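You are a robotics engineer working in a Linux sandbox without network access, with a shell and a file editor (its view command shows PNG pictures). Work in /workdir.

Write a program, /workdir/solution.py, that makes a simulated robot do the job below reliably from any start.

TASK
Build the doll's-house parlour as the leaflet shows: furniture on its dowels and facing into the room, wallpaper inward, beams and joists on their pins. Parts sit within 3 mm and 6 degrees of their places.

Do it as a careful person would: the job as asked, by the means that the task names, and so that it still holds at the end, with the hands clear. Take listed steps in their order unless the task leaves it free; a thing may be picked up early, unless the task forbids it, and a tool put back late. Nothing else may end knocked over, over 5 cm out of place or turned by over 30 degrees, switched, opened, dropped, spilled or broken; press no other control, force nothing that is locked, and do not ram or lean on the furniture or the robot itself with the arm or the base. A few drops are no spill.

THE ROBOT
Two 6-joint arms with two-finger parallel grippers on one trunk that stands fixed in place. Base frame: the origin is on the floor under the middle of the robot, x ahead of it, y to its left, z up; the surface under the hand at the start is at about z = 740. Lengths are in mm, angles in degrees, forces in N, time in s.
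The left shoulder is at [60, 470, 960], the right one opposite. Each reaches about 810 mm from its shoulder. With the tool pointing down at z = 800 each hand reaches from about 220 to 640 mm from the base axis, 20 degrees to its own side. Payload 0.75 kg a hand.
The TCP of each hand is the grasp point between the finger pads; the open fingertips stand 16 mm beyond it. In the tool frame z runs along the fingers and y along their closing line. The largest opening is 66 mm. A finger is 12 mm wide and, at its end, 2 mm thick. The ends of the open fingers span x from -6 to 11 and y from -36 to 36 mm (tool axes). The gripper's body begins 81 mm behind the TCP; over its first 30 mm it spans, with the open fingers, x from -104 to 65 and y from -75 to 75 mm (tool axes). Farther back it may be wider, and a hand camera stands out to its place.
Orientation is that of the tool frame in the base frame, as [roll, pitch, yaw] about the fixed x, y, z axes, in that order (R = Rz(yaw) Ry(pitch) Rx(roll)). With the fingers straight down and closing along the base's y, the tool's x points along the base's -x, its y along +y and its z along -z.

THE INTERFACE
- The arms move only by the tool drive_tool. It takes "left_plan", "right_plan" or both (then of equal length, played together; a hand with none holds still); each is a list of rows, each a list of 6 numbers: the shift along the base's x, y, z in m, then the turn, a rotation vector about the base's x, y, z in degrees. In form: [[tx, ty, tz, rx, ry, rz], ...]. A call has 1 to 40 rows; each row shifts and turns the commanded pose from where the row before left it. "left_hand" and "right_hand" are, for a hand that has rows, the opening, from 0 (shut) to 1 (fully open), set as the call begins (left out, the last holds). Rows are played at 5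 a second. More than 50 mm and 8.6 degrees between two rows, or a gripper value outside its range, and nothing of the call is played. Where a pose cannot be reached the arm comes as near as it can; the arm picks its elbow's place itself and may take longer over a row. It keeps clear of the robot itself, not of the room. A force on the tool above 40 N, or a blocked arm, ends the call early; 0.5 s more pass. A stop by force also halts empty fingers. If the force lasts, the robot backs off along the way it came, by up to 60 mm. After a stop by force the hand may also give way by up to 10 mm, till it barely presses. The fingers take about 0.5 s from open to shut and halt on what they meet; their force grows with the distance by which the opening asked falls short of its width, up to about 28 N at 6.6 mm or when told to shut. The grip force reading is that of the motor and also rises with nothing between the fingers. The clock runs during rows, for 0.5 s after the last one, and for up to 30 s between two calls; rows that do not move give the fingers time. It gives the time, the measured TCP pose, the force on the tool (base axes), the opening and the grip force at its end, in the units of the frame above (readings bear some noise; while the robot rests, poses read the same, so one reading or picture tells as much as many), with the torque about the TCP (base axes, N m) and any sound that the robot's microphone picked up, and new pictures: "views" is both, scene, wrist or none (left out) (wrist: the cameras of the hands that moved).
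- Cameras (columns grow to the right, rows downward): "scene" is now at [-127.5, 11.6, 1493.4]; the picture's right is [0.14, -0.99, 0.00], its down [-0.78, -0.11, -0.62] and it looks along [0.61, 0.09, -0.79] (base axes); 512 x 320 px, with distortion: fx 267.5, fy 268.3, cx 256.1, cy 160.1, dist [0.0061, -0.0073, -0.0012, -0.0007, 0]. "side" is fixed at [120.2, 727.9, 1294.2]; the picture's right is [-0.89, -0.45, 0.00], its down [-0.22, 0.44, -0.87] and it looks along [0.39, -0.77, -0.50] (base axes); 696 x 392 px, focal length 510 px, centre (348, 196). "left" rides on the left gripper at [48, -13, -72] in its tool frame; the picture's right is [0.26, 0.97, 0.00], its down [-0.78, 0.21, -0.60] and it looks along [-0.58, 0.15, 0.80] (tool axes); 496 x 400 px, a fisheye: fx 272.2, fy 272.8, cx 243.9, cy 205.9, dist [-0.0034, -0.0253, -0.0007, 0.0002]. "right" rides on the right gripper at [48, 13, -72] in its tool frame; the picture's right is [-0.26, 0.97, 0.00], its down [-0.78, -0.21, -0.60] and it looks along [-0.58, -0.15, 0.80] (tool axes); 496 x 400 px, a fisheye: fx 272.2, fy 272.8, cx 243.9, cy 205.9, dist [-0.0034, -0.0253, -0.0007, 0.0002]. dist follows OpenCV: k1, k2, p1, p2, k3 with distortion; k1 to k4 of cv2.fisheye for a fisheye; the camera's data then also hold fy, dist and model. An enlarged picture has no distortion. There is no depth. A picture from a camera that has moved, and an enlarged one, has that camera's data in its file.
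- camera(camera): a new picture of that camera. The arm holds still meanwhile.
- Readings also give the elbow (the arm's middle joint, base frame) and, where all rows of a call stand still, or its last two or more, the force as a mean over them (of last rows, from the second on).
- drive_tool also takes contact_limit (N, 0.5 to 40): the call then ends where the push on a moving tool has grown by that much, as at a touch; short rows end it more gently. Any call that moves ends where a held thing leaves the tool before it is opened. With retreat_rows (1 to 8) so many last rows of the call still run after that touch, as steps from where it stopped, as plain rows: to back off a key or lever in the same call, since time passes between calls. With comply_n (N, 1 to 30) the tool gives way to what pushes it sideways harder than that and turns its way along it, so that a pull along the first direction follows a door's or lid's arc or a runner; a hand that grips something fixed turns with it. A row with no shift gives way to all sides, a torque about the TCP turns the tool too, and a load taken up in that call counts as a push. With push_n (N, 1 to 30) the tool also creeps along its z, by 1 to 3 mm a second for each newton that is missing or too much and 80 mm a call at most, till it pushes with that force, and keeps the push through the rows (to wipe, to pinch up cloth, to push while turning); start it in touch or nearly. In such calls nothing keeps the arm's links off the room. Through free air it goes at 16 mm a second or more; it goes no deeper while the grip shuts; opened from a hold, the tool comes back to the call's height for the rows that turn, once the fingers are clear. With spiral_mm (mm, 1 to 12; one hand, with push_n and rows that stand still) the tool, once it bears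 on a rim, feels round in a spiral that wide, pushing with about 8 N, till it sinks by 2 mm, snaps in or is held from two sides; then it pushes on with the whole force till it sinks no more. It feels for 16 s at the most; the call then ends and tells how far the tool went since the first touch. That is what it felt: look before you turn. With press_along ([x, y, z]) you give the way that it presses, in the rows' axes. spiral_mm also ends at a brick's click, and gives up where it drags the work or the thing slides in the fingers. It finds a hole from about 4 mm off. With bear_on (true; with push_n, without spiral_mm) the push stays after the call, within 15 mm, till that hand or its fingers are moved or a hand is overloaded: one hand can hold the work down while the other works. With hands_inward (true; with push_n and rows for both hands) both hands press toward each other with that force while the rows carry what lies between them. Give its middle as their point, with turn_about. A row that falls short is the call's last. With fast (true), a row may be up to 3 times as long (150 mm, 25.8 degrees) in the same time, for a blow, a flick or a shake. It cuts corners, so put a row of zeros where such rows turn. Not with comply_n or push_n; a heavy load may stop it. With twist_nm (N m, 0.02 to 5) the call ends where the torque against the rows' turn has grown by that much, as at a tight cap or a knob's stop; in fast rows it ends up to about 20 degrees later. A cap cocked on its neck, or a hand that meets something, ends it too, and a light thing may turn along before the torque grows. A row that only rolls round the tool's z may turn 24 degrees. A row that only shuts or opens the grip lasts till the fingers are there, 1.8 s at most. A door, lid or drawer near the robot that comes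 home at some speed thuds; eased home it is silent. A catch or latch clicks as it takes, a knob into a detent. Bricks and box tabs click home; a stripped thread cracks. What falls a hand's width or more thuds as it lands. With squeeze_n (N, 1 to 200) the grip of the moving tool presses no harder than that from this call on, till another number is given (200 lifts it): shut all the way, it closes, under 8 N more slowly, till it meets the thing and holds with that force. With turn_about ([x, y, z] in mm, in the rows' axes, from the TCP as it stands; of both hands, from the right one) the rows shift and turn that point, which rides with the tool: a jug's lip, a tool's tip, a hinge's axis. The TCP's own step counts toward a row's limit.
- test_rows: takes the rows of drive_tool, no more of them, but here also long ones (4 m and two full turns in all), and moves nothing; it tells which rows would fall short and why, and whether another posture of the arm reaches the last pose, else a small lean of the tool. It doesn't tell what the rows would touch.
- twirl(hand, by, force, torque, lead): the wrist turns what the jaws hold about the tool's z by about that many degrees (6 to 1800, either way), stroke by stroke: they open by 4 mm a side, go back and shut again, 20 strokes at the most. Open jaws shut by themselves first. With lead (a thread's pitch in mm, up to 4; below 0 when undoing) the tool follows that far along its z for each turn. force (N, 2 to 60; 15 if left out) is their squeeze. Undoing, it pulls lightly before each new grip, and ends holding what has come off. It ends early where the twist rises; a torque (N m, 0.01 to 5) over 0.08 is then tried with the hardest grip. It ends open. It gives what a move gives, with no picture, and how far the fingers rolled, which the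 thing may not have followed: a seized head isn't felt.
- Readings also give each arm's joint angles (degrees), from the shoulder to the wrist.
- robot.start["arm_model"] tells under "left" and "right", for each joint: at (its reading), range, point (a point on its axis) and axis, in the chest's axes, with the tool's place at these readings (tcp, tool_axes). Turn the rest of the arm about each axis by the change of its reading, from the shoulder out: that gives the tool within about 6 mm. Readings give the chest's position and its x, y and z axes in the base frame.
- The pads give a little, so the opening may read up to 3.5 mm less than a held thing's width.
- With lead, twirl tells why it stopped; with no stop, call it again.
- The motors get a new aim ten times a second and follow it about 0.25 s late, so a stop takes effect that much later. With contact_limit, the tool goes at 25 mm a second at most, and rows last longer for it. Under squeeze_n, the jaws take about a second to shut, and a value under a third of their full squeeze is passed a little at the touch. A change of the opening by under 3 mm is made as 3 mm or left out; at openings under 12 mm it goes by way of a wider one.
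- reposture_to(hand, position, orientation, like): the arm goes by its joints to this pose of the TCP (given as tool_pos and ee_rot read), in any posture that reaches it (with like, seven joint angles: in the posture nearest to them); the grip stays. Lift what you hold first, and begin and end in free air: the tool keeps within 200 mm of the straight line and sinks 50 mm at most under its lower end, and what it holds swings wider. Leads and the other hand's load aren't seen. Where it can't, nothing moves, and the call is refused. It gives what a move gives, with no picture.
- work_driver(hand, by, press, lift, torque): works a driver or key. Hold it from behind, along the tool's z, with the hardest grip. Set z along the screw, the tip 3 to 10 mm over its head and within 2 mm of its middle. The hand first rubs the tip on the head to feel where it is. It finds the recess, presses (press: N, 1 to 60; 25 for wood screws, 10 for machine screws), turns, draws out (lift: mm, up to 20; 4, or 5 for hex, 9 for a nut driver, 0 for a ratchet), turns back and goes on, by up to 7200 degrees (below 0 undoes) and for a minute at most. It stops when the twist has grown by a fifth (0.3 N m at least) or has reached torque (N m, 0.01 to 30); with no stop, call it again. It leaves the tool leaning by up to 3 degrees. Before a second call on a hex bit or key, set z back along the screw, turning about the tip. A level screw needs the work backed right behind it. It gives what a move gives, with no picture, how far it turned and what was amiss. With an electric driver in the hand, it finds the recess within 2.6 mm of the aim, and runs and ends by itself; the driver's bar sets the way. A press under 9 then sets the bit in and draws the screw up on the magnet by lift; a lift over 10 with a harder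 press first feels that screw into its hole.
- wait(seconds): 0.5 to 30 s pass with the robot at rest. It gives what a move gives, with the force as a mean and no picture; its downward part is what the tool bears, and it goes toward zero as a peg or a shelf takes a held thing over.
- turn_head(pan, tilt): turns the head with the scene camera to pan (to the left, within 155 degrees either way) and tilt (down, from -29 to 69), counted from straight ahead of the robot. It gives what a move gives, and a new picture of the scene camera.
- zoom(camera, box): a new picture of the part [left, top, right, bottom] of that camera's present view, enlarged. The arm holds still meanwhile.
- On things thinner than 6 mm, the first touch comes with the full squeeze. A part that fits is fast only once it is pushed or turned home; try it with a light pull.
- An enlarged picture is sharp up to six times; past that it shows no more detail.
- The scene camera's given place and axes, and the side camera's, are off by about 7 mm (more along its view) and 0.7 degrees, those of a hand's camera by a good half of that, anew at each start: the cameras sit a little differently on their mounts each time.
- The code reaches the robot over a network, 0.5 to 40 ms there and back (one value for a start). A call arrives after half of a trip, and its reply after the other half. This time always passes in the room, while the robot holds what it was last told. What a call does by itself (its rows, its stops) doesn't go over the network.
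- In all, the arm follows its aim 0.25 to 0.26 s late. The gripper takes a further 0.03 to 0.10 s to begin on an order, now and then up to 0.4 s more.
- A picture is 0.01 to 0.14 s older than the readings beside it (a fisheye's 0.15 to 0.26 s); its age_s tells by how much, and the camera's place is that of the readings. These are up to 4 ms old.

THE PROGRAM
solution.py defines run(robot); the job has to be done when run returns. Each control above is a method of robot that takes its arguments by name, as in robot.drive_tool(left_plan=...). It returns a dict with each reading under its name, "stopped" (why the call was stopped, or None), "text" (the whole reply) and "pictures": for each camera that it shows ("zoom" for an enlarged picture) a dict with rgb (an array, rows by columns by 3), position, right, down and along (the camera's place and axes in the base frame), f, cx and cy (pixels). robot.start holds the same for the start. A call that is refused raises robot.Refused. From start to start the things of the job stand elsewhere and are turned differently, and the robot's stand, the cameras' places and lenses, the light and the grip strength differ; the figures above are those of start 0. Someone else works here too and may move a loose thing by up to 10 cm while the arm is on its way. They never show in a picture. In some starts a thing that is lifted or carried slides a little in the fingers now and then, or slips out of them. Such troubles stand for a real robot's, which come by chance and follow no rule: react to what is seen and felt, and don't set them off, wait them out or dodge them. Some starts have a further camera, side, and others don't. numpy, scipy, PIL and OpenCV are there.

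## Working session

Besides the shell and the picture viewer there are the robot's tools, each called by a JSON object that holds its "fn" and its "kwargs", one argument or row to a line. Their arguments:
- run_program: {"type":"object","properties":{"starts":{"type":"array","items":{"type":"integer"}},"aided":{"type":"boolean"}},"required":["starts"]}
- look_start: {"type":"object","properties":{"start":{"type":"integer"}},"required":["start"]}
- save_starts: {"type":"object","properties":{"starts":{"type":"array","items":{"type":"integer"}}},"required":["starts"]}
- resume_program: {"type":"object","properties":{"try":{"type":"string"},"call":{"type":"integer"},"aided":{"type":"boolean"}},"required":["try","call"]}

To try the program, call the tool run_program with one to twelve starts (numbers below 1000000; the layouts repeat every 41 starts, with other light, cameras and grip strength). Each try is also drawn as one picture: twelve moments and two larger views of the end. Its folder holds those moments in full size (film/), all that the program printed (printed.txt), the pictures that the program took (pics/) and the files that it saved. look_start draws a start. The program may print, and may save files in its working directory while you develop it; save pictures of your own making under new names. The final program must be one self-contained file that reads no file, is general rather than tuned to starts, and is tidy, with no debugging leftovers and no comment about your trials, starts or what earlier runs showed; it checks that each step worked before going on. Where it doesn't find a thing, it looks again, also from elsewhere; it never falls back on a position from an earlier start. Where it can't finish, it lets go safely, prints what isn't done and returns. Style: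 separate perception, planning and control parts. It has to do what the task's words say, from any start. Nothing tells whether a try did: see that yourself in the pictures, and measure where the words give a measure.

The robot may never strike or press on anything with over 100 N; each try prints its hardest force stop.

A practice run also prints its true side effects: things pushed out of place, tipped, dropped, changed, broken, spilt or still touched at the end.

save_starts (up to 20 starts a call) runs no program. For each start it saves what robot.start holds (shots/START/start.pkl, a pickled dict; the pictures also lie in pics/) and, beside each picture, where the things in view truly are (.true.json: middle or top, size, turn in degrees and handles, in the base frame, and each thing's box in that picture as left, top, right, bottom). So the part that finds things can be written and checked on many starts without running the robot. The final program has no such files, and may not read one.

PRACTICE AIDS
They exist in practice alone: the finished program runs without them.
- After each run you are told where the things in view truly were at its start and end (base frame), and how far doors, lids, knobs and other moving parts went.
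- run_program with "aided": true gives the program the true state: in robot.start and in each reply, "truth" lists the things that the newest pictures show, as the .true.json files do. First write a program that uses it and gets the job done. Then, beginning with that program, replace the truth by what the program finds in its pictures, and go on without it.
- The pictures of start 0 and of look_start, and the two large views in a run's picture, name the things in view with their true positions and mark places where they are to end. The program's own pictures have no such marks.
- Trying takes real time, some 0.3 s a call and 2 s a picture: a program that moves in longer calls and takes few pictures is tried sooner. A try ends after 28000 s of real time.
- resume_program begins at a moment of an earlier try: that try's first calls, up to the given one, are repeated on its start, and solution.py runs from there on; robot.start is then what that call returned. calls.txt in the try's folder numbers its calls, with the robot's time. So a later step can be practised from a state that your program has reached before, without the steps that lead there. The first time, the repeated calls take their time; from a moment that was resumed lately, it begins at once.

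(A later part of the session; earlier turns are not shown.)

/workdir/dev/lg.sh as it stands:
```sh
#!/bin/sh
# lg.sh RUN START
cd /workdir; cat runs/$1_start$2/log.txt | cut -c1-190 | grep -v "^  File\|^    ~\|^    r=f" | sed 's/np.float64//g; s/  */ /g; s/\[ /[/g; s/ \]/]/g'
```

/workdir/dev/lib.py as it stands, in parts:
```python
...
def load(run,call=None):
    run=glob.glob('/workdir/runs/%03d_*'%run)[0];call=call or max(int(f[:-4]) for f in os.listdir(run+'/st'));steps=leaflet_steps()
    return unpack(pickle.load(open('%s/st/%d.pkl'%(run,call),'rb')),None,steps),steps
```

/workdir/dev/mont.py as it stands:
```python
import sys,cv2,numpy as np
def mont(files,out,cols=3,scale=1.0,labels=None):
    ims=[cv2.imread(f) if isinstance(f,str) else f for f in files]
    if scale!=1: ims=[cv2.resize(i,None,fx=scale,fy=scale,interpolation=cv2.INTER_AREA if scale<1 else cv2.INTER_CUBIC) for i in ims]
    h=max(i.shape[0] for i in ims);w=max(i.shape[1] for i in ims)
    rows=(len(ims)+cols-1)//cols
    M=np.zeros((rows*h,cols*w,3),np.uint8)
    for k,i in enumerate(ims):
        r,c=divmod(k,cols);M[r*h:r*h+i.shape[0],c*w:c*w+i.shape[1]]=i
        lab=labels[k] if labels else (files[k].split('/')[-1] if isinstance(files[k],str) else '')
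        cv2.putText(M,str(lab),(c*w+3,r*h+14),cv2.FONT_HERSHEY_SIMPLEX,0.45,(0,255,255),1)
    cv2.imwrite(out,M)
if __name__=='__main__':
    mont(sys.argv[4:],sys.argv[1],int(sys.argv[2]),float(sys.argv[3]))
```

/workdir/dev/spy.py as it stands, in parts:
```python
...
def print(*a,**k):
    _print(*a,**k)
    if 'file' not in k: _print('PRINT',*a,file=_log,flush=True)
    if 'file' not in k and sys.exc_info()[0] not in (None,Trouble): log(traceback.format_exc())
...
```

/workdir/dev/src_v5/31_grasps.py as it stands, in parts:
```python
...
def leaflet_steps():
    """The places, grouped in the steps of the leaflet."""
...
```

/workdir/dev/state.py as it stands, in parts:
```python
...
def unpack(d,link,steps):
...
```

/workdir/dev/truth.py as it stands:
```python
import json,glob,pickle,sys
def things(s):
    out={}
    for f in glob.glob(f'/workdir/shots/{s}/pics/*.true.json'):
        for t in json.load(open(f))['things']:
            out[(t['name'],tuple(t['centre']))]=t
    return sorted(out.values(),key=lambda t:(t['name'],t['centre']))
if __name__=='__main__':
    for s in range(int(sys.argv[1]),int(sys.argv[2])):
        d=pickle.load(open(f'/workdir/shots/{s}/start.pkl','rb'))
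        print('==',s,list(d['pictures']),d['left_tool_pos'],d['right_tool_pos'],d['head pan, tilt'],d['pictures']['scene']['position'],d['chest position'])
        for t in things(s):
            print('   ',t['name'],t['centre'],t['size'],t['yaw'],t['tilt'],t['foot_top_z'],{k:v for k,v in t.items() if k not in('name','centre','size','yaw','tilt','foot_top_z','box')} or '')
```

```bash
cd /workdir; cat src/20_vision.py
```

```text
# ======================================================================================
# Perception: pictures, and fitting models to their edges
# ======================================================================================

class View:
    """One picture with its lens, and the camera's pose."""

    def __init__(self, picture):
        axes = np.array([picture["right"], picture["down"], picture["along"]], float).T
        u, _, v = np.linalg.svd(axes)
        self.read_pose = pose(picture["position"], u @ v)
        self.pose = self.read_pose.copy()
        self.focal = np.array([picture["f"], picture.get("fy", picture["f"])], float)
        self.centre = np.array([picture["cx"], picture["cy"]], float)
        self.lens = np.array(picture.get("dist", np.zeros(5)), float)
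        self.fisheye = picture.get("model") == "fisheye"
        self.rgb = np.asarray(picture["rgb"], np.float32)
        self.size = np.array(self.rgb.shape[1::-1])
        self.doubt, self.masks, self.tint = np.zeros((6, 6)), [], np.zeros(3)

    def slack(self, pivot):
        """Covariance, about pivot, of how far a model there may seem off in this view alone."""
        line = pivot - self.pose[:3, 3]
        slack = repivot(self.doubt, self.pose[:3, 3], pivot) + spread_of(0.08 + 0.1 * np.linalg.norm(line) / self.focal[0], 0.12)
        slack[:3, :3] += np.outer(line, line) * 0.008 ** 2
        return slack

    def _bend(self, xy):
        """Lens distortion of ideal picture coordinates."""
        k, r2 = self.lens, (xy ** 2).sum(-1, keepdims=True)
        if self.fisheye:
            return xy * (1 + r2 * (k[0] + r2 * (k[1] + r2 * (k[2] + r2 * k[3]))))
        slant = k[[3, 2]]
        return (xy * (1 + r2 * (k[0] + r2 * (k[1] + r2 * k[4])))
                + 2 * xy * (xy @ slant)[..., None] + r2 * slant)

    def project(self, points):
        """Pixels of points; those behind the camera come out far outside the picture."""
        p = (np.asarray(points, float) - self.pose[:3, 3]) @ self.pose[:3, :3]
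        r = np.hypot(p[..., :1], p[..., 1:2]) + 1e-9
        angle = np.arctan2(r, p[..., 2:])
        limit = 1.3 if self.fisheye or not self.lens.any() else 0.95
        xy = p[..., :2] / r * (angle if self.fisheye else np.tan(np.minimum(angle, limit)))
        return np.where(angle < limit, self._bend(xy) * self.focal + self.centre, -1e4)

    def rays(self, pixels):
        seen = (np.asarray(pixels, float) - self.centre) / self.focal
        xy = seen.copy()
        for _ in range(8 if self.lens.any() else 0):
            xy += seen - self._bend(xy)
        if self.fisheye:
            angle = np.linalg.norm(xy, axis=-1, keepdims=True) + 1e-9
            local = np.concatenate([xy / angle * np.sin(angle), np.cos(angle)], -1)
        else:
            local = unit(np.concatenate([xy, np.ones_like(xy[..., :1])], -1))
        return local @ self.pose[:3, :3].T

    def inside(self, pixels, margin=4):
        ok = ((pixels > margin) & (pixels < self.size - 1 - margin)).all(-1)
        if self.fisheye:
            ok &= np.linalg.norm((pixels - self.centre) / self.focal, axis=-1) < 0.98
        return ok

    def sample(self, pixels, image=None):
        pixels = pixels.astype(np.float32)
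        return cv2.remap(self.rgb if image is None else image, pixels[..., 0], pixels[..., 1],
                         cv2.INTER_LINEAR, borderMode=cv2.BORDER_REPLICATE)

    def balance(self, bodies):
        """Estimate exposure and colour cast from the known bodies in view, from the mat if it shows."""
        grid = np.stack(np.meshgrid(*[np.arange(6.0, n, 10) for n in self.size]), -1)
        hits = Hits(bodies, self.pose[:3, 3], self.rays(grid.reshape(-1, 2)))
        known = self.inside(grid).ravel() & (hits.body >= 0) & (hits.trust > 0)
        for chosen in (known, known & (hits.albedo == GREEN).all(1)):
            if chosen.sum() > 16:
                self.tint = np.median((tone(self.sample(grid)).reshape(-1, 3) - tone(hits.colour))[chosen], 0)


SHADE = np.array([0.58, 0.56, 0.5])


class Hits:
    """What rays from one point meet first among some bodies."""

    def __init__(self, bodies, origin, rays):
        count = len(rays)
        nearness, self.trust = np.zeros(count), np.ones(count)
        self.body, self.face = np.full(count, -1), np.full(count, -1)
        self.normal, self.albedo = np.zeros((count, 3)), np.full((count, 3), np.nan)
        for index, body in enumerate(bodies):
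            shape, R = body.shape, body.pose[:3, :3]
            towards = body.middle - origin
            reach = towards @ towards - shape.radius ** 2
            chosen = np.flatnonzero(rays @ towards > np.sqrt(reach)) if reach > 0 else np.arange(count)
            if not len(chosen):
                continue
            near, face = shape.cast((origin - body.pose[:3, 3]) @ R, rays[chosen] @ R)
            first = near > nearness[chosen]
            chosen, face = chosen[first], face[first]
            nearness[chosen], self.body[chosen], self.face[chosen] = near[first], index, face
            self.normal[chosen] = shape.planes[face, :3] @ R.T
            self.albedo[chosen], self.trust[chosen] = shape.colours[face], shape.trust[face]
        self.distance = 1 / np.maximum(nearness, 1e-6)
        self.colour = self.albedo * (SHADE + (1 - SHADE) * np.maximum(self.normal[:, 2:], 0))


def tone(rgb):
    """Brightness and two hue values, in which exposure, colour cast and shade are offsets."""
    mix = np.array([[0.35, 0.45, 0.2], [1, -1, 0], [0.5, 0.5, -1]], np.float32)
    return np.log(np.maximum(rgb, 0) + 12) @ mix.T


def resemblance(tones, colours):
    """From 0 to 1: how well tones match colours that may lie in bright light or in deep shade."""
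    light = tone(colours)[..., :1]
    lit = np.maximum(np.exp(tones[..., :1]) - 12, 1) / (np.exp(light) - 12)
    hue = (tones - tone(colours * lit))[..., 1:]
    excess = np.maximum(np.abs(tones[..., 0] - light[..., 0] + 0.2) - 0.35, 0)
    return np.exp(-0.5 * ((excess / 0.45) ** 2 + (hue[..., 0] / 0.085) ** 2 + ((hue[..., 1] - hue[..., 0]) / 0.11) ** 2))


class Outline:
    """Points on the visible edges of some bodies, with how each edge should look in a view.

    Sameness is how far the points of one edge err together, and so count for less.
    """

    def __init__(self, view, bodies, others=(), spacing=4.0, most=1200, sameness=0.0):
        self.view, eye = view, view.pose[:3, 3]
        found = [self._candidates(index, body, spacing) for index, body in enumerate(bodies)]
        points, tangents, owner, trust, is_line, source = (np.concatenate(c) for c in zip(*found))
        pixels = view.project(points)
        keep = np.flatnonzero(view.inside(pixels))
        keep = keep[np.unique(np.linspace(0, len(keep) - 1, min(len(keep), 3 * most)).astype(int))]
        points, tangents, pixels, is_line = points[keep], tangents[keep], pixels[keep], is_line[keep]
        along = unit(view.project(points + 0.05 * tangents) - pixels)
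        across = along[:, ::-1] * (1, -1)
        offsets = np.array([-2.6, -0.5, 0.5, 2.6])
        rays = view.rays(pixels + offsets[:, None, None] * across)
        hits = Hits(list(bodies) + list(others), eye, rays.reshape(-1, 3))
        colour, normal = hits.colour.reshape(4, -1, 3), hits.normal.reshape(4, -1, 3)
        distance = np.linalg.norm(points - eye, axis=1)
        nearest = hits.distance.reshape(4, -1)
        slack = 1 + 4 * distance / view.focal[0]
        own = hits.body.reshape(4, -1) == owner[keep]
        visible = (own & (np.abs(nearest - distance) < 3 * slack))[1:3].any(0) & (nearest[1:3].min(0) > distance - 3 * slack)
        visible &= own.all(0) | ~own[1:3].all(0)
        blocked = (hits.trust.reshape(4, -1) == 0).any(0)
        tones = tone(colour)
        step = tones[2] - tones[1]
        unknown = np.isnan(step).any(1)
        differs = (unknown | (np.abs(step).max(1) > 0.06) | ((normal[1] * normal[2]).sum(1) < 0.6)
                   | (np.abs(nearest[1] - nearest[2]) > 6 * slack))
        change = np.nan_to_num(np.abs(tones[[0, 3]] - tones[[1, 2]])).max((0, 2))
        crowded = change > 0.08 + 0.25 * np.nan_to_num(np.abs(step).max(1))
        good = np.flatnonzero(visible & ~blocked & np.where(is_line, ~differs & ~crowded, differs))
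        good = good[np.unique(np.linspace(0, len(good) - 1, min(len(good), most)).astype(int))]
        self.points, self.pixels, self.across = points[good], pixels[good], across[good]
        self.step, self.is_line, self.distance = step[good], is_line[good], distance[good]
        self.colours, self.own = colour[1:3, good], own[1:3, good]
        _, edge, length = np.unique(source[keep][good], return_inverse=True, return_counts=True)
        self.trust = trust[keep][good] * np.where(crowded[good], 0.35, 1) / (1 + sameness * length[edge])
        sheet = np.cross(rays[1], tangents)[good]
        self.gradient = sheet / ((sheet * (rays[2] - rays[1])[good]).sum(1) * self.distance + 1e-12)[:, None]

    def _candidates(self, index, body, spacing):
        shape, view = body.shape, self.view
        eye = apply(inverse(body.pose), view.pose[:3, 3])
        facing = shape.planes[:, :3] @ eye + shape.planes[:, 3] > 0
        a, b = facing[shape.edges[:, 2]], facing[shape.edges[:, 3]]
        trust = shape.trust[shape.edges[:, 2]]
        chosen = np.flatnonzero(((a != b) | (a & shape.creased)) & (trust > 0))
        ends = np.vstack([shape.points[shape.edges[chosen, :2]], shape.lines])
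        trust = np.r_[trust[chosen], np.full(len(shape.lines), 0.6)]
        name = np.r_[chosen, -1 - np.arange(len(shape.lines))]
        run = ends[:, 1] - ends[:, 0]
        sweep = np.arccos(np.clip((unit(ends[:, 0] - eye) * unit(ends[:, 1] - eye)).sum(1), -1, 1))
        count = np.floor(sweep * view.focal[0] / spacing + name * 0.618 % 1).astype(int)
        edge = np.repeat(np.arange(len(ends)), count)
        share = (np.arange(len(edge)) - np.repeat(np.cumsum(count) - count, count) + 0.5) / count[edge]
        return (apply(body.pose, ends[edge, 0] + share[:, None] * run[edge]),
                unit(run[edge]) @ body.pose[:3, :3].T, np.full(len(edge), index), trust[edge],
                name[edge] < 0, name[edge])

    def __len__(self):
        return len(self.points)

    def search(self, reach):
        """Find, for each point, the places across its edge where the picture may show that edge, and their odds."""
        self.offsets = np.arange(-reach - 3, reach + 3.1, 0.5)
        grid = self.pixels[:, None] + self.offsets[:, None] * self.across[:, None]
        along = self.across[:, None, ::-1] * (1, -1)
        strips = [self.view.sample(grid + k * along) for k in (-2, 0, 2)]
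        rgb = sum(strips) / 3
        tones = tone(gaussian_filter1d(rgb, 1.0, axis=1)) - self.view.tint
        slope = np.linalg.norm(gaussian_filter1d(rgb, 1.3, axis=1, order=1), axis=2)
        light = rgb[self.is_line].sum(2)
        slope[self.is_line] = -gaussian_filter1d(light - light.mean(1, keepdims=True), 2.6, axis=1, order=2, truncate=6)
        left, right = np.roll(slope, 1, 1), np.roll(slope, -1, 1)
        self.place = self.offsets + 0.25 * (left - right) / np.minimum(left + right - 2 * slope, -1e-6)
        i, j = np.nonzero((slope > left) & (slope >= right) & (np.abs(self.offsets) <= reach) & self.view.inside(grid, 1))
        askew = np.linalg.norm(gaussian_filter1d(strips[2] - strips[0], 1.3, axis=1)[i, j], axis=1) / 8
        ridge = np.maximum(tones[i, j, 0] - np.maximum(tones[i, j - 6, 0], tones[i, j + 6, 0]), 0)
        self.odds = np.zeros(slope.shape)
        self.odds[i, j] = np.where(self.is_line[i], 1.5 * (ridge ** 2 / (ridge ** 2 + 0.0015)) ** 2,
                                   self._odds(i, tones[i, [j - 4, j + 4]], askew / (np.abs(slope[i, j]) + 1e-6)))
        return self

    def _odds(self, points, sides, slant):
        """The odds that steps in the picture are the edges of some points, given the tones on their two sides."""
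        jump, expected, colours, own = sides[1] - sides[0], self.step[points], self.colours[:, points], self.own[:, points]
        power = ((jump * (1, 1.5, 1)) ** 2).sum(1)
        spread = (0.8, 0.1, 0.14) + 0.35 * np.abs(expected) + 0.06 * np.abs(expected[:, :1])
        misfit = np.nan_to_num((((jump - 0.85 * expected) / spread) ** 2).sum(1), nan=1.5)
        agreement = np.tanh(jump[:, 0] / 0.15) * np.tanh(expected[:, 0] / 0.4) + np.tanh((jump * expected)[:, 1:].sum(1) / 0.02)
        alike = np.nan_to_num(resemblance(sides, colours), nan=0.4)
        spilt = np.nan_to_num(resemblance(sides, colours[::-1])) * ~(np.abs(expected).max(1) < 0.01)
        return np.exp(3.3 * power / (power + 0.012) + 1.2 * power / (power + 0.15) + 1.6 / (1 + slant ** 2)
                      + 1.7 * np.exp(-0.35 * misfit) + 0.55 * np.nan_to_num(agreement)
                      + 1.8 * np.where(own, alike, 1).min(0) + (~own * (1.25 * alike - 2.2 * spilt)).sum(0) - 8.1)

    def jacobian(self, pivot):
        """Pixels that each point moves across its edge per mm and per degree about pivot."""
        return np.c_[self.gradient, np.radians(np.cross(self.points - pivot, self.gradient))]

    def match(self, predicted, width):
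        """For each point: where its edge lies, near the predicted offset, and the odds that it shows there."""
        weight = self.odds * np.exp(-((self.place - predicted[:, None]) / width) ** 2)
        odds = weight.sum(1)
        return (weight * self.place).sum(1) / (odds + 1e-12), odds

    def support(self, predicted, width):
        """How well the picture backs each row of predicted offsets."""
        blurred = maximum_filter1d(np.log(1 + self.odds / 0.05) / 3, 2 * int(width) + 1, axis=1)
        blurred = gaussian_filter1d(blurred, max(width, 0.8), axis=1)
        blurred[:, [0, -1]] = 0
        index = np.clip(np.rint((predicted - self.offsets[0]) * 2), 0, len(self.offsets) - 1).astype(int)
        return blurred[np.arange(len(self)), index] @ self.trust


class Fit:
    """A rigid motion about a pivot that brings model edges onto picture edges.

    Slacks hold, for each outline, the covariance of what its view alone may be off by. Backing is
    above 0 as far as the pictures show the edges there, and below 0 as far as they don't.
    """

    def __init__(self, outlines, slacks, pivot, prior, offset, widths, start):
        self.twist, self.own = start, np.zeros((len(outlines), 6))
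        jacobians = [o.jacobian(pivot) for o in outlines]
        for width in widths:
            grams, pulls, self.counts, backing = [], [], [], 0.0
            for outline, J, slack, own in zip(outlines, jacobians, slacks, self.own):
                place, odds = outline.match(J @ (self.twist + own), width)
                sure = odds / (odds + 0.08)
                backing += np.log((odds + 0.04) / 0.15) @ outline.trust
                weighted = J.T * sure * outline.trust / (1.5 * width ** 2)
                damping = np.linalg.inv(np.eye(6) + weighted @ J @ slack)
                grams.append(damping @ weighted @ J)
                pulls.append(damping @ weighted @ place)
                self.counts.append(float(sure @ outline.trust))
            self.information = sum(grams)
            self.twist = np.linalg.solve(self.information + prior, sum(pulls) - prior @ offset)
            self.own = [slack @ (pull - gram @ self.twist) for slack, pull, gram in zip(slacks, pulls, grams)]
        self.covariance = np.linalg.inv(self.information + prior)
        self.count, self.backing, self.size = sum(self.counts), backing, sum(o.trust.sum() for o in outlines)
        self.worth = 0.6 * backing - 0.5 * (offset + self.twist) @ prior @ (offset + self.twist)
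        self.share = self.count / max(self.size, 1e-6)
        self.motion = motion(self.twist, pivot)


def align(outline_of, move, pivot, covariance, rounds=4, slack_of=lambda view: np.zeros((6, 6))):
    """Fit edges, given the covariance of the motion about pivot that may be needed.

    outline_of() gives the present outlines and move(M) shifts the model by M.
    Returns the last Fit, or None where too little of the model is in view.
    """
    prior, total, fit = np.linalg.inv(covariance), np.eye(4), None
    doubt, random = covariance, np.random.default_rng(0)
    for _ in range(rounds):
        outlines = [o for o in outline_of() if len(o) >= 8]
        if not outlines:
            return None
        jacobians, slacks = [o.jacobian(pivot) for o in outlines], [slack_of(o.view) for o in outlines]
        J = np.vstack(jacobians)
        spread = np.percentile(np.sqrt(((J @ doubt) * J).sum(1)), 80)
        loose = max(np.median(np.sqrt(((j @ slack) * j).sum(1))) for j, slack in zip(jacobians, slacks))
        for o in outlines:
            o.search(int(np.clip(2.6 * np.hypot(spread, loose) + 2, 4, 48)))
        offset = twist_of(total, pivot)
        starts, width = [np.zeros(6)], max(spread, 1.0)
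        if spread > 1.5:
            starts, width = _likely_twists(outlines, jacobians, doubt, spread, random), 1.5 + spread / 12
        widths = np.geomspace(1.3 * np.hypot(width, min(loose, 2)), 0.7, 6)
        fits = [Fit(outlines, slacks, pivot, prior, offset, widths, start) for start in starts]
        fit = max(fits, key=lambda f: f.worth)
        move(fit.motion)
        total = fit.motion @ total
        travel = np.percentile(np.abs(J @ fit.twist), 90)
        if travel < 0.7 and spread < 3:
            break
        doubt = doubt * min(1.0, (0.5 + 0.2 * travel) / max(spread, 1e-6)) ** 2
    return fit


def _likely_twists(outlines, jacobians, covariance, spread, random):
    """Search the motions that the covariance allows; returns the few best that differ."""
    root, J = np.linalg.cholesky(covariance), np.vstack(jacobians)
    units = random.normal(size=(int(np.clip(250 * spread, 500, 4000)), 6)) * 1.15
    units[0] = 0
    best = units[:1]
    for share, width in ((0.3, 0.3), (0.12, 0.18), (0.05, 0.08), (0, 0.05)):
        twists = units @ root.T
        value = sum(o.support((twists @ j.T).astype(np.float32), max(1.0, width * spread * 2))
                    for o, j in zip(outlines, jacobians)) - (units ** 2).sum(1)
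        best = units[np.argsort(-value)[:40]]
        units = np.vstack([best, np.repeat(best, 15, 0) + share * random.normal(size=(600, 6))])
    kept = []
    for twist in best @ root.T:
        if all(np.std(J @ (twist - other)) > 1.5 for other in kept):
            kept.append(twist)
    return kept[:4]


def spread_of(shift, angle):
    """Covariance of a motion from the deviations of its shifts and turns."""
    return np.diag(np.r_[np.broadcast_to(shift, 3), np.broadcast_to(angle, 3)].astype(float) ** 2)


def locate_camera(view, landmarks, others, covariance, carried=()):
    """Correct view.pose, and the bodies carried with the camera, by bodies whose poses are known."""
    def move(M):
        for thing in (view, *carried):
            thing.pose = inverse(M) @ thing.pose

    return align(lambda: [Outline(view, landmarks, [*others, *carried])], move, view.pose[:3, 3].copy(), covariance)


def repivot(covariance, old, new):
    """The covariance of a motion about one pivot, as that about another."""
    A = np.eye(6)
    A[:3, 3:] = np.radians(np.cross(np.eye(3), new - old)).T
    return A @ covariance @ A.T
```

```bash
cd /workdir; cat src/25_search.py src/30_paths.py
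```

```text
# ======================================================================================
# Perception: finding parts wherever and however they lie
# ======================================================================================

def resting_turns(kind):
    """The rotations in which a part can rest on a level surface, one of each set that look alike."""
    shape, kept = SHAPES[kind], np.zeros((0, 3, 3))
    planes = np.unique(ConvexHull(shape.points).equations.round(5), axis=0)
    step = min(np.degrees(9 / shape.radius), 15)
    for plane in sorted(planes, key=lambda p: p[2]):
        height = -plane[:3] @ shape.centre - plane[3]
        slant = np.linalg.norm(np.cross(planes[:, :3], plane[:3]), axis=1)
        margins = -(planes[:, :3] @ (shape.centre + height * plane[:3]) + planes[:, 3])[slant > 0.01] / slant[slant > 0.01]
        if margins.min() > 0.08 * height:
            down = Rotation.align_vectors([-Z], [plane[:3]])[0].as_matrix()
            for yaw in np.linspace(0, 360, 4 * int(90 / step + 1), endpoint=False):
                alike = turn(yaw * Z) @ down @ SYMMETRIES[kind][:, :3, :3]
                if not (np.einsum("aij,bij->ab", kept, alike) > 1 + 2 * np.cos(np.radians(0.7 * step))).any():
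                    kept = np.vstack([kept, alike[:1]])
    return kept


RESTING_TURNS = Book(resting_turns)


def surface(bodies, xy, way=1):
    """Heights at which some bodies are first met from above (or from below); nan where they aren't."""
    eye = np.r_[xy.mean(0), 4000 * way]
    rays = unit(np.c_[xy, np.zeros(len(xy))] - eye)
    hits = Hits(bodies, eye, rays)
    return np.where(hits.body >= 0, eye[2] + hits.distance * rays[:, 2], np.nan)


def settled(shape, at, ground, tipping=0.0):
    """The poses into which a part would sink on the ground; more than one if it is near tipping."""
    corners, centre = apply(at, shape.points), apply(at, shape.centre)
    low, high = corners.min(0), corners.max(0)
    xy = np.array(list(itertools.product(*[np.arange(low[k] + 0.4, high[k], 1.7) for k in (0, 1)])))
    lift = np.nan_to_num(surface(ground, xy), nan=BENCH_TOP) - surface([Body("", shape, at)], xy, -1)
    cloud = np.c_[xy - centre[:2], lift][np.isfinite(lift)]
    planes = ConvexHull(np.vstack([cloud, cloud[::7] - 99 * Z]), qhull_options="QJ").equations
    planes = planes[planes[:, 2] > 0.85]
    poses = [shifted(at, cloud[:, 2].max() * Z)] if not len(planes) else []
    for offset in tipping * np.array([(0, 0), (1, 0), (-1, 0), (0, 1), (0, -1)] if len(planes) else np.zeros((0, 2))):
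        plane = planes[(-(planes[:, :2] @ offset + planes[:, 3]) / planes[:, 2]).argmin()]
        tilt = np.degrees(np.cross(Z, plane[:3])) if plane[2] < 0.9995 else np.zeros(3)
        rest = motion(np.r_[0, 0, -plane[3] / plane[2], tilt], centre) @ at
        if all(np.linalg.norm(gap(rest, other)) > 4 for other in poses):
            poses.append(rest)
    return poses


def on_free_bench(points):
    return (points[..., 0] > BENCH_X[0]) & (points[..., 0] < MAT_X[1] + 28) & (np.abs(points[..., 1]) < BENCH_Y - 30)


def likeness(seen, expected):
    """From 0 to 1: how well tones match, allowing for light and shade."""
    light = np.maximum(np.abs(seen[..., 0] - expected[..., 0] + 0.12) - 0.33, 0) / 0.25
    warmth = seen[..., 1:] - expected[..., 1:]
    return np.exp(-0.5 * (light ** 2 + (warmth[..., 0] / 0.075) ** 2 + ((warmth[..., 1] - warmth[..., 0]) / 0.1) ** 2))


class Evidence:
    """What a view shows beyond the things already known, for trying out guesses at a part's pose."""

    DIRECTIONS = np.array([(np.cos(a), np.sin(a)) for a in np.arange(8) * np.pi / 8], np.float32)

    def __init__(self, view, known):
        self.view, size = view, tuple(view.size.tolist())
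        grid = np.stack(np.meshgrid(*[np.arange(0.5, n, 2) for n in size]), -1)
        hits = Hits(list(known) + view.masks, view.pose[:3, 3], view.rays(grid.reshape(-1, 2)))

        def image(values):
            return cv2.resize(np.float32(values).reshape(*grid.shape[:2], -1), size, interpolation=cv2.INTER_NEAREST)

        tones = tone(cv2.GaussianBlur(view.rgb, (0, 0), 0.9)).astype(np.float32)
        expected = tone(hits.colour)
        misfit = view.sample(grid, tones).reshape(-1, 3) - expected
        on_bench = (hits.albedo == BENCH).all(1) & (hits.normal[:, 2] > 0.9)
        if on_bench.sum() > 300:
            expected[on_bench] += np.median(misfit[on_bench], 0) - view.tint
        self.tones, expected = tones - np.float32(view.tint), image(np.nan_to_num(expected))
        near = [np.roll(expected, shift, (0, 1)) for shift in ((0, 0), (2, 0), (-2, 0), (0, 2), (0, -2))]
        self.explained = np.max([likeness(self.tones, tones) for tones in near], 0)
        self.shaded = np.maximum(self.explained, 0.6 * likeness(self.tones, expected + np.float32((-0.6, 0.01, 0.02))))
        self.depth = image(np.where(hits.trust > 0, hits.distance, 0) * view.inside(grid.reshape(-1, 2)))
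        self.searched = image((hits.body >= 0) & (hits.trust > 0) & on_free_bench(self.at_height(grid.reshape(-1, 2), BENCH_TOP)))
        self.known_edges = cv2.dilate(np.float32(np.abs(cv2.Laplacian(expected, -1)).max(2) > 0.1), np.ones((5, 5)))
        slopes = np.stack([cv2.Sobel(tones * np.float32((1, 1.5, 1)), -1, *order) for order in ((1, 0), (0, 1))], -1) / 8
        power = ((slopes @ self.DIRECTIONS.T) ** 2).sum(2)
        total = (slopes ** 2).sum((2, 3))[..., None] + 1e-9
        self.edges = np.float32((power / total) ** 3 * total / (total + 0.035 ** 2) * (1 - 0.4 * self.known_edges[..., None]))
        self.widened = {}

    def _scale(self, point):
        return self.view.focal[0] / np.linalg.norm(point - self.view.pose[:3, 3])

    def at_height(self, pixels, height):
        rays, eye = self.view.rays(pixels), self.view.pose[:3, 3]
        return eye + rays * (height - eye[2]) / np.minimum(rays[..., 2:], -0.05)

    def spots(self, shape, count):
        """(Strength, point) where something of a part's colours shows that nothing known accounts for."""
        colours = np.unique(shape.colours, axis=0)
        fits = np.max([likeness(self.tones, tone(c * shade)) for c in colours for shade in (1, SHADE)], 0)
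        busy = cv2.blur(self.edges.max(2) * (1 - self.known_edges), (5, 5))
        strange = np.maximum(1 - self.shaded, 1.5 * np.maximum(busy - 0.25, 0)) * self.searched
        scale = self._scale(self.at_height(self.view.size / 2, 0))
        heat, found = cv2.GaussianBlur(np.float32(fits * strange), (0, 0), 9 * scale), []
        for _ in range(count):
            _, strength, _, pixel = cv2.minMaxLoc(heat)
            found.append((strength, self.at_height(pixel, 10)))
            cv2.circle(heat, pixel, int(0.9 * shape.radius * scale), 0, -1)
        return found

    def test(self, shape, at, reach=0.0, step=1.0):
        """The best (score, pose) of a part moved across the view by up to reach mm, at steps of that size."""
        view, body = self.view, Body("", shape, at)
        scale, corners = self._scale(body.middle), view.project(apply(at, shape.points))
        if not view.inside(corners, -reach * scale).any() or corners.min() < -2000:
            return 0.0, at
        pitch = shape.radius / 11
        outline = Outline(view, [body], (), max(pitch * scale, 2), 160)
        inner = np.stack(np.meshgrid(*[np.arange(a, b, pitch * scale) for a, b in zip(corners.min(0), corners.max(0))]), -1).reshape(-1, 2)
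        hits = Hits([body], view.pose[:3, 3], view.rays(inner))
        inner, distance, colours, normals = (values[hits.body == 0] for values in (inner, hits.distance, hits.colour, hits.normal))
        steps = np.arange(-(reach // step), reach // step + 1) * step * scale
        shifts = np.stack(np.meshgrid(steps, steps), -1).reshape(-1, 1, 2)
        width = 2 * int(0.6 * step * scale + 0.7) + 1
        if width not in self.widened:
            self.widened[width] = cv2.dilate(self.edges, np.ones((width, width)))

        def look(pixels, distances):
            columns, rows = np.clip(np.rint(pixels + shifts), 0, view.size - 1).astype(int).transpose(2, 0, 1)
            return rows, columns, self.depth[rows, columns] > distances - 6 - 0.7 * min(reach, 20)

        rows, columns, seen = look(inner, distance)
        tones, level = self.tones[rows, columns], normals[:, 2] > 0.9
        alike = likeness(tones, np.float32(tone(colours)))
        for glare in (40, 100) if view.fisheye else ():
            alike[:, level] = np.maximum(alike[:, level], 0.8 * likeness(tones[:, level], np.float32(tone(colours[level] + glare))))
        gain = alike - np.maximum(self.shaded[rows, columns], 0.35)
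        colour = (gain * seen).sum(1)
        rows, columns, seen = look(outline.pixels, outline.distance)
        edges = self.widened[width][rows, columns, np.abs(outline.across @ self.DIRECTIONS.T).argmax(1)]
        scores = (colour + 1.6 * ((edges - 0.22 - 0.012 * width) * seen) @ np.sqrt(outline.trust)) / 100
        pixel = view.project(body.middle) + shifts[scores.argmax(), 0]
        return scores.max(), shifted(at, self.at_height(pixel, body.middle[2]) - body.middle) if reach else at

    def guesses(self, kind, spot, ground):
        """The few likeliest poses of a part about some point, each resting on the ground."""
        shape, eye = SHAPES[kind], self.view.pose[:3, 3]
        level = np.nan_to_num(surface(ground, spot[None, :2]), nan=BENCH_TOP)[0].clip(BENCH_TOP, FLOOR_TOP)
        tried = []
        for R in RESTING_TURNS[kind]:
            middle = self.at_height(self.view.project(spot), level + (R @ shape.middle)[2] - (shape.points @ R[2]).min())
            tried.append(self.test(shape, pose(middle - R @ shape.middle, R), 0.75 * shape.radius, max(shape.radius / 18, 2)))
        tried = [self.test(shape, at, shape.radius / 7, 1.2) for _, at in sorted(tried, key=lambda t: -t[0])[:30]]
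        found = []
        for _, at in sorted(tried, key=lambda t: -t[0])[:9]:
            for _ in range(2):
                middle = apply(at, shape.middle)
                rise = apply(settled(shape, at, ground)[0], shape.middle)[2] - middle[2]
                at = shifted(at, (eye - middle) * np.clip(rise, -15, 15) / (eye - middle)[2])
            for rest in settled(shape, at, ground, 6):
                found += [self.test(shape, turned, 4, 1) for turned in
                          (motion(np.r_[0, 0, 0, angle * Z], apply(rest, shape.middle)) @ rest for angle in np.array([-1, 0, 1]) * 170 / shape.radius)]
        return distinct(kind, [(score + 0.15 * (lean_of(at) < 25), at) for score, at in found
                               if on_free_bench(apply(at, shape.middle))], 5)


def difference(kind, A, B):
    """How far a part's corners lie apart at two poses, its symmetries allowed for."""
    shape = SHAPES[kind]
    corners = np.c_[brick(*zip(shape.low, shape.high)), np.ones(8)].T
    return np.linalg.norm(A @ corners - B @ SYMMETRIES[kind] @ corners, axis=1).max(1).min()


def distinct(kind, scored, count):
    """The best of some (score, pose) that differ from each other."""
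    kept = []
    for score, at in sorted(scored, key=lambda entry: -entry[0]):
        if len(kept) < count and all(difference(kind, at, other) > 7 for _, other in kept):
            kept.append((score, at))
    return kept


# ======================================================================================
# Planning: clearance and paths
# ======================================================================================

SURROUNDINGS = [(np.array([brick((0, 60), (-310, 345), (0, 330))], float), pose((155, 0, BENCH_TOP), turn(24 * Y))),
                (np.array([brick((40, 340), (425, 660), (BENCH_TOP, 50)), brick((140, 340), (-640, -460), (BENCH_TOP, 35)),
                           brick((-700, 600), (-760, -650), (-100, 900))], float), np.eye(4))]
TRUNK = np.array([brick((-100, 180), both(600), (600, 842))]
                 + [brick((-100, 150), side * 470 + both(55), (600, 1015)) for side in (-1, 1)], float)


class Obstacles:
    """Boxes to keep clear of, from a list of (corners of pieces, pose)."""

    def __init__(self, groups):
        low = np.vstack([corners.min(1) for corners, _ in groups])
        high = np.vstack([corners.max(1) for corners, _ in groups])
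        poses = np.array([T for corners, T in groups for _ in corners])
        self.half, self.axes = (high - low) / 2, poses[:, :3, :3]
        self.centre = np.einsum("kij,kj->ki", self.axes, (low + high) / 2) + poses[:, :3, 3]
        self.extent = np.einsum("kij,kj->ki", np.abs(self.axes), self.half)

    def clearance(self, pieces, poses, cap):
        """For each pose, the least gap (at most cap) between the pieces and the boxes."""
        if not len(poses):
            return np.zeros(0)
        corners = np.einsum("nij,mcj->nmci", poses[:, :3, :3], pieces, optimize=True) + poses[:, None, None, :3, 3]
        low, high = corners.min(2), corners.max(2)
        near = np.flatnonzero(((self.centre + self.extent > low.min((0, 1)) - cap)
                               & (self.centre - self.extent < high.max((0, 1)) + cap)).all(1))
        apart = np.maximum(np.abs((low + high)[:, :, None] / 2 - self.centre[near])
                           - (high - low)[:, :, None] / 2 - self.extent[near], 0)
        n, m, k = np.nonzero((apart ** 2).sum(-1) < cap ** 2)
        least, k = np.full(len(poses), float(cap)), near[k]
        if len(n):
            c = ((corners[n, m] - self.centre[k, None]) @ self.axes[k]).astype(np.float32)
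            edges = c[:, [2, 1, 4, 5, 6, 7]] - c[:, [0, 0, 0, 1, 2, 3]]
            faces = np.cross(edges[:, [0, 0, 0, 1, 1]], edges[:, [1, 2, 5, 2, 5]])
            own = np.eye(3, dtype=np.float32)
            axes = np.concatenate([faces, np.broadcast_to(own, (len(c), 3, 3)),
                                   np.cross(edges[:, :, None], own).reshape(-1, 18, 3)], 1)
            length = np.linalg.norm(axes, axis=2)
            shadow = c @ axes.transpose(0, 2, 1)
            gaps = np.maximum(shadow.min(1), -shadow.max(1)) - (np.abs(axes) @ self.half[k, :, None])[..., 0]
            np.minimum.at(least, n, np.where(length > 1e-3, gaps / (length + 1e-9), -np.inf).max(1))
        return least


class Space:
    """The room that one arm has, with what it carries. Its joint angles are the true ones."""

    def __init__(self, side, kit, bend, obstacles, opening, load=None):
        self.side, self.kit, self.bend, self.obstacles = side, kit, bend, obstacles
        self.pieces, self.swung = hand_pieces(side, opening), None
        if load is not None:
            self.pieces = np.vstack([self.pieces, load])
            self.swung = np.vstack([apply(motion(np.r_[0, 0, 0, angle * Y], PAD), load) for angle in both(12)])

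    def joints(self, tools):
        return backward(self.side, self.kit @ tools)

    def tools(self, q):
        return inverse(self.kit) @ forward(self.side, q)

    def reaches(self, q, margin=0.0):
        return within_limits(q - self.bend, margin) & (q[..., 2] > JOINT_LOW[2] - 2 + margin)

    def clearance(self, q, cap=40):
        links = inverse(self.kit) @ link_poses(self.side, np.atleast_2d(q))
        return np.minimum(self.obstacles.clearance(self.pieces, links[:, 5], cap),
                          self.obstacles.clearance(FOREARM, links[:, 2], cap))

    def strides(self, q):
        """How far the hand's quickest corner goes between postures."""
        tools = forward(self.side, q)
        corners = np.einsum("nij,cj->nci", tools[:, :3, :3], self.pieces[:, [0, 3, 5, 6]].reshape(-1, 3))
        return np.linalg.norm(np.diff(corners + tools[:, None, :3, 3], axis=0), axis=2).max(1)

    def line(self, a, b, step=10):
        """Postures from a to b, straight in the joints."""
        length = self.strides(np.linspace(a, b, 5)).sum()
        return np.linspace(a, b, int(length / step) + 2)

    def straight(self, a, b, step=5):
        """Postures that take the tool straight from pose a to pose b."""
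        count = int(np.linalg.norm(gap(a, b) * (1, 1, 1, 2, 2, 2)) / step) + 2
        return self.joints(np.array([blend(a, b, share) for share in np.linspace(0, 1, count)]))

    def _ways_out(self, q):
        """Short ways from a posture into freer air: up, back along the fingers, toward the shoulder, or some of each."""
        tool, ways = self.tools(q), [q[None]]
        inward = unit((apply(inverse(self.kit), SHOULDER * (1, self.side, 1)) - tool[:3, 3]) * (1, 1, 0))
        for rise, back, pull in ((50, 0, 0), (110, 0, 0), (170, 0, 0), (40, 50, 0), (110, 60, 0), (0, 60, 0), (0, 40, 110)):
            for more in (0, 15, 40, 80):
                way = self.straight(tool, shifted(tool, rise * Z - back * tool[:3, 2] + (pull + more) * inward), 12)
                if self.reaches(way[2:]).all() and np.abs(np.diff(way, axis=0)).max() < 15:
                    ways.append(way)
                    break
        return ways

    def _weigh(self, way, least):
        """A way, its clearances, and a cost for its time and its narrows. A load may swing in the fingers, or fall."""
        room = clear = self.clearance(way)
        if clear.min() < least:
            return way, clear, np.inf
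        cost = 1 / pace_for(clear)
        if self.swung is not None:
            tools = self.tools(way)
            room = np.minimum(clear, self.obstacles.clearance(self.swung, tools, 34) + 6)
            cost += 0.03 * (tools[:, 2, 3] / 250) ** 2
        cost += np.maximum(1 - room / 14, 0) ** 2 + 0.3 * (1 - room / 40) ** 2
        return way, clear, self.strides(way) @ cost[1:]

    def _join(self, out, via, back):
        """The weighed way that takes one way out, passes a posture, and ends with another way out, reversed."""
        middle = self._weigh(np.vstack([self.line(out[0][-1], via)[1:], self.line(via, back[0][-1])[1:]]),
                             min(out[1][-1] - 1.2, back[1][-1] - 1.2, 6))
        return (np.vstack([out[0], middle[0], back[0][-2::-1]]), np.r_[out[1], middle[1], back[1][-2::-1]],
                out[2] + middle[2] + back[2])

    def route(self, start, goal):
        """A clear way between two postures and its clearances, or None."""
        ends = self.clearance(np.array([start, goal]))
        best = self._weigh(self.line(start, goal), min(ends.min() - 1.2, 3))
        if best[2] < 1.3 * self.strides(best[0]).sum() / pace_for(40) + 6:
            return best[:2]
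        outs, ins = ([w for w in (self._weigh(way, min(end - 1.2, 2)) for way in self._ways_out(q)) if w[2] < np.inf]
                     for q, end in zip((start, goal), ends))
        pairs = sorted(itertools.product(outs, ins), key=lambda p: p[0][2] + p[1][2] - 1.6 * (p[0][1][-1] + p[1][1][-1]))[:14]
        random, lead = np.random.default_rng(1), None
        for attempt, (out, back) in zip(range(250), itertools.cycle(pairs)):
            via, scatter = (out[0][-1] + back[0][-1]) / 2, random.normal(size=6) * (10, 14, 14, 25, 18, 35)
            if attempt >= 36 and lead:
                out, via, back = lead[0], lead[1] + 0.4 * scatter, lead[2]
            elif attempt >= len(pairs):
                via += scatter + (0, -12, 0, 0, 0, 0)
            via = np.clip(via, JOINT_LOW + 8, JOINT_HIGH - 8)
            tried = self._join(out, via, back)
            if tried[2] < best[2]:
                best, lead = tried, (out, via, back)
            if attempt >= 4 and best[2] < pairs[0][0][2] + pairs[0][1][2] + 22 or attempt >= 70 and best[2] < np.inf:
                break
        return best[:2] if best[2] < np.inf else None


def pace_for(clearance):
    """Millimetres a row at which the soft arm still keeps to its path closely enough."""
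    return np.clip(1.3 * np.asarray(clearance, float), 6, 52)
```

```bash
cd /workdir; cp -r src dev/src_v6; cat dev/ed.py; ls runs/043_start131/pics | tail -20; ls runs/043_start131/film; dev/lg.sh 043 131 | grep -n "door" | tail -30 | cut -c1-220; df -h /workdir | tail -1
```

```text
import re
def sub(f,a,b,n=1):
    f='/workdir/'+f;s=open(f).read(); assert a in s,(f,a); assert n==0 or s.count(a)==1,(f,a,s.count(a)); open(f,'w').write(s.replace(a,b))
def between(f,a,b,new):
    """replace from the start of a up to (not including) b"""
    f='/workdir/'+f;s=open(f).read();i=s.index(a);j=s.index(b,i+1) if b else len(s);open(f,'w').write(s[:i]+new+s[j:])
633_zoom.json
633_zoom.png
634_zoom.json
634_zoom.png
635_zoom.json
635_zoom.png
636_zoom.json
636_zoom.png
637_zoom.json
637_zoom.png
638_zoom.json
638_zoom.png
639_zoom.json
639_zoom.png
640_zoom.json
640_zoom.png
641_zoom.json
641_zoom.png
642_zoom.json
642_zoom.png
00_0s.png
01_53s.png
02_85s.png
03_130s.png
04_167s.png
05_245s.png
06_306s.png
07_437s.png
08_554s.png
09_767s.png
10_897s.png
11_1006s.png
699: fit#150 door wall free d [-0.5 -0.7 3.6 -3.1 -2.7 -1.5] ('sh 0.71 b194', [113]) at [-27.5 180.4 14.2] lean 84.7 yaw 58.3 ERR [0.6 0.1 0.4] tilt 85/84 yaw 58/-121
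700: SEARCH door wall (array([-73.4, 207.9, 19.4]), 'lean 85 yaw 58') c556
701:PART door wall c556 cpu 199 wall 1521
702: plan door wall None 1.9s
703:PRINT At the door wall: no way to bring a door wall to its place
706:PART door wall c560 cpu 202 wall 1529
707: plan door wall None 1.7s
708:PRINT At the door wall: no way to bring a door wall to its place
711:PART door wall c564 cpu 204 wall 1535
712: plan door wall None 2.3s
713:PRINT At the door wall: no way to bring a door wall to its place
716:PART door wall c568 cpu 206 wall 1541
717: plan door wall None 1.9s
718:PRINT At the door wall: no way to bring a door wall to its place
721:PART door wall c572 cpu 209 wall 1547
722: plan door wall None 1.8s
723:PRINT At the door wall: no way to bring a door wall to its place
726:PART door wall c576 cpu 211 wall 1554
727: plan door wall None 2.3s
728:PRINT At the door wall: no way to bring a door wall to its place
731:PART door wall c580 cpu 213 wall 1560
732: plan door wall None 1.8s
733:PRINT At the door wall: no way to bring a door wall to its place
736:PART door wall c584 cpu 216 wall 1567
737: plan door wall None 2.2s
738:PRINT At the door wall: no way to bring a door wall to its place
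741:PART door wall c588 cpu 218 wall 1572
742: plan door wall None 1.6s
743:PRINT At the door wall: no way to bring a door wall to its place
748:PRINT ['door wall', 'beam', 'beam', 'joist', 'joist'] c592 cpu 220 wall 1578
/dev/vda        252G   31G   51G  38% /
```

```bash
cd /workdir; cat > dev/w1.py <<'E'
from lib import *
import pickle
for run,call in (('043_start131',556),):
    steps=leaflet_steps();B=unpack(pickle.load(open('/workdir/runs/%s/st/%d.pkl'%(run,call),'rb')),None,steps)
    for p in B.world.parts: print(p.name,p.middle,bool(p.place))
E
cd dev; python3 w1.py; cd ..; cat runs/043_start131/calls.txt | sed -n 525,560p | cut -c1-120; ls runs/043_start131/ov | tail -3; ls runs/043_start131/pics | grep png | tail -62 | head -30 | tr '\n' ' '
```

```text
post [ 65.51 100.33  72.61] True
post [  65.18 -100.13   72.58] True
post [-65.07 -99.73  72.77] True
post [-65.14 100.66  73.35] True
window wall [-0.34 98.88 71.18] True
long wall [64.05  0.24 71.3 ] True
joist [ -36.42 -275.12   12.1 ] False
joist [   6.04 -275.94   12.19] False
beam [  54.26 -275.07   17.12] False
beam [ 102.35 -275.07   17.29] False
table [-18.22  31.58  34.07] True
fireplace [52.   -0.2  43.69] True
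clock [ 53.14 -62.75  59.82] True
armchair [-14.05 -41.67  40.07] True
dresser [51.95 61.1  56.92] True
door wall [-73.38 207.91  19.42] False
525 927.9 s drive_tool
526 928.0 s camera
527 928.1 s zoom
528 928.9 s zoom
529 935.9 s drive_tool
530 939.5 s drive_tool
531 939.5 s zoom
532 939.6 s zoom
533 939.9 s zoom
534 946.5 s drive_tool
535 946.6 s zoom
536 948.8 s drive_tool
537 948.9 s zoom
538 951.5 s drive_tool
539 953.8 s drive_tool
540 955.2 s drive_tool
541 956.9 s drive_tool
542 958.2 s drive_tool
543 961.1 s drive_tool
544 961.2 s zoom
545 966.3 s drive_tool
546 966.4 s zoom
547 967.9 s drive_tool
548 971.5 s drive_tool
549 971.5 s zoom
550 971.7 s zoom
551 971.9 s zoom
552 972.0 s zoom
553 972.5 s zoom
554 972.6 s zoom
555 972.6 s zoom
556 982.1 s zoom
557 986.5 s zoom
558 986.5 s zoom
559 986.7 s zoom
560 987.0 s zoom
148.jpg
149.jpg
150.jpg
571_right.png 573_left.png 574_right.png 575_zoom.png 576_zoom.png 579_zoom.png 580_zoom.png 581_zoom.png 582_left.png 584_zoom.png 585_left.png 586_zoom.png 587_left.png 588_left.png 589_left.png 592_left.png 593_zoom.png 595_zoom.png 598_zoom.png 599_zoom.png 600_zoom.png 601_zoom.png 602_zoom.png 603_zoom.png 604_zoom.png 605_zoom.png 606_zoom.png 607_zoom.png 608_zoom.png 609_zoom.png 
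```

```bash
cd /workdir; python3 dev/mont.py /tmp/m.png 2 1 runs/043_start131/pics/605_zoom.png runs/043_start131/pics/606_zoom.png runs/043_start131/pics/604_zoom.png runs/043_start131/pics/589_left.png; dev/lg.sh 043 131 | sed -n 660,700p | cut -c1-170
```

```text
 fit#141 window wall free d [-0.4 -0.2 -0.6 0.1 0.1 -0.2] ('sh 0.78 b296', [65, 70, 24]) at [-0.4 99.8 17.4] lean 0.2 yaw -0.2 ERR [0.6 -1.1 -0.8] tilt 0/0 yaw -0/0
 FITTED window wall [-0.44 -0.23 -0.61] lean 0.2 t 928 c527
REVIEW c527
 KIT True moved [-0. 0.08 0.] at [-0.14 0.14 -0.03] F 0 0 c528
 route l 15 rows clear [13 27 40 40 40 40 40 40 40 40 40 40 40 40 40] 0.0s
 route r 11 rows clear [40 40 40 40 40 40 40 40 40 40 40] 0.0s
PART door wall c533 cpu 180 wall 1430
 plan door wall 6.8 ['l w4 at[-40 0 76] tilt61 az-90', 'r w4 at[0 0 99] tilt30 az-0'] 6.6s
 route l 11 rows clear [40 40 40 40 40 40 40 34 15 7 7] 0.1s
 look l [-1.1 0.29 -2.47 0.45 -0.04 0.67] sd [0.44 0.64 0.35 0.09 0.09 0.07]
 travel l err [1.11 -0.28 0.48 -0.15 0.03 -0.22] q [-15. 29. 118. 66. 72. 30.] t 949 c536
 look l [0.36 1.75 -0.78 0.28 -0.33 0.15] sd [0.34 0.46 0.25 0.07 0.08 0.07]
 fit#142 door wall free d [2.1 0.7 0.3 0.5 -2.1 0.4] ('sh 0.71 b679', [75, 177]) at [-44.2 272.2 -0.1] lean 3.4 yaw -90.0 ERR [0.4 0.4 -0.4] tilt 3/3 yaw -90/-90
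 glide l by [-2.6 -19. -8.8] err [0.7 1.5 -0.7 -0.1 -0. 0.] F [2. 1. -1.] op 17.9
 fit#143 door wall free d [0.2 -4. 0.3 1.1 -0.4 -0.4] ('sh 0.75 b329', [119]) at [-43.9 268.2 0.2] lean 4.0 yaw -90.4 ERR [0.2 -4.7 -0.2] tilt 4/3 yaw -90/-90
 rec6 door wall BAD 
 glide l by [-0.5 -19.8 -5.] err [-1.3 1.1 1. -0.3 0.1 0.3] F [1. 0. -1.] op 17.9
 fit#144 door wall free d [0. -0.5 -0.1 -0.2 -0.1 0.1] ('sh 0.75 b315', [117]) at [-43.9 267.7 0.1] lean 4.0 yaw -90.3 ERR [0.2 -5. -0.3] tilt 4/3 yaw -90/-90
 rec7 door wall BAD 
 glide l by [1.2 -1.5 -1.] err [-0.4 0.1 0.7 -0. 0. 0.] F [-1. -0. -0.] op 17.9
 fit#145 door wall free d [-0.2 -0.2 -0.1 -0.1 0. 0.] ('sh 0.76 b311', [119]) at [-44. 267.5 -0.] lean 4.0 yaw -90.2 ERR [0.1 -5.1 -0.4] tilt 4/3 yaw -90/-90
 rec8 door wall BAD 
 open l 0 -> 2.9 grip 33.4 F [-0. 0. 0.]
 open l 0 -> 2.9 grip 32.6 F [-1. 0. -1.]
 closed left 4.0 2.9 c542
 glide l by [-0.1 3.4 30.] err [-0.4 -1.1 -1.3 0.3 0.2 -0.2] F [0. 0. -1.] op 2.9
 fit#146 door wall held d [0.6 4.9 0.5 -0.8 -0.4 0.1] ('sh 0.83 b774', [74, 194]) at [-45. 274.9 28.3] lean 4.0 yaw -90.4 ERR [0. -0.2 -0.] tilt 4/4 yaw -90/-90
 SLIDE door wall tool axes [-3.09 -0.05 -5.06 0.28 0.75 0.26] down [-0.85 0.06 0.52] c544
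 plan door wall 6.4 ['l w4 at[-34 0 76] tilt59 az-88', 'r w4 at[0 0 99] tilt30 az-0'] 4.3s
 route l 26 rows clear [39 40 40 40 40 40 40 40 40 40 37 40 40] 1.2s
 TEXT ['stopped in row 10 (left hand): the held thing left the tool; the commanded pose is now the measured one']
PRINT At the door wall: stopped in row 10 (left hand): the held thing left the tool; the commanded pose is now the measured one
REVIEW c545
 KIT True moved [0.01 -0.02 0.] at [-0.14 0.11 -0.02] F 0 0 c546
 open l 10.0 -> 9.9 grip 0.1 F [1. -1. 0.]
 route l 6 rows clear [40 40 40 40 40 40] 0.0s
 fit#147 door wall free d [-1.5 0.4 -0.1 0.4 -1. 1.] ('sh 0.32 b9', [36]) at [-50.1 266. -0.1] lean 1.1 yaw 91.0 ERR [23.2 57.8 34.7] tilt 1/84 yaw 91/-121
 fit#148 door wall free d [1.2 2.4 -0.1 -1.2 -4.1 -1.3] ('sh 0.48 b99', [54]) at [16.8 268.2 -0.1] lean 4.2 yaw 88.7 ERR [87.2 61.5 34.6] tilt 4/84 yaw 89/-121
 fit#149 door wall free d [-0.6 0.6 0.2 0.4 2.5 -1.7] ('sh 0.42 b5', [30]) at [88.5 272.9 0.2] lean 2.5 yaw 88.3 ERR [165. 64.6 35.] tilt 3/84 yaw 88/-121
 fit#150 door wall free d [-0.5 -0.7 3.6 -3.1 -2.7 -1.5] ('sh 0.71 b194', [113]) at [-27.5 180.4 14.2] lean 84.7 yaw 58.3 ERR [0.6 0.1 0.4] tilt 85/84 yaw 58/-121
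 SEARCH door wall (array([-73.4, 207.9, 19.4]), 'lean 85 yaw 58') c556
```

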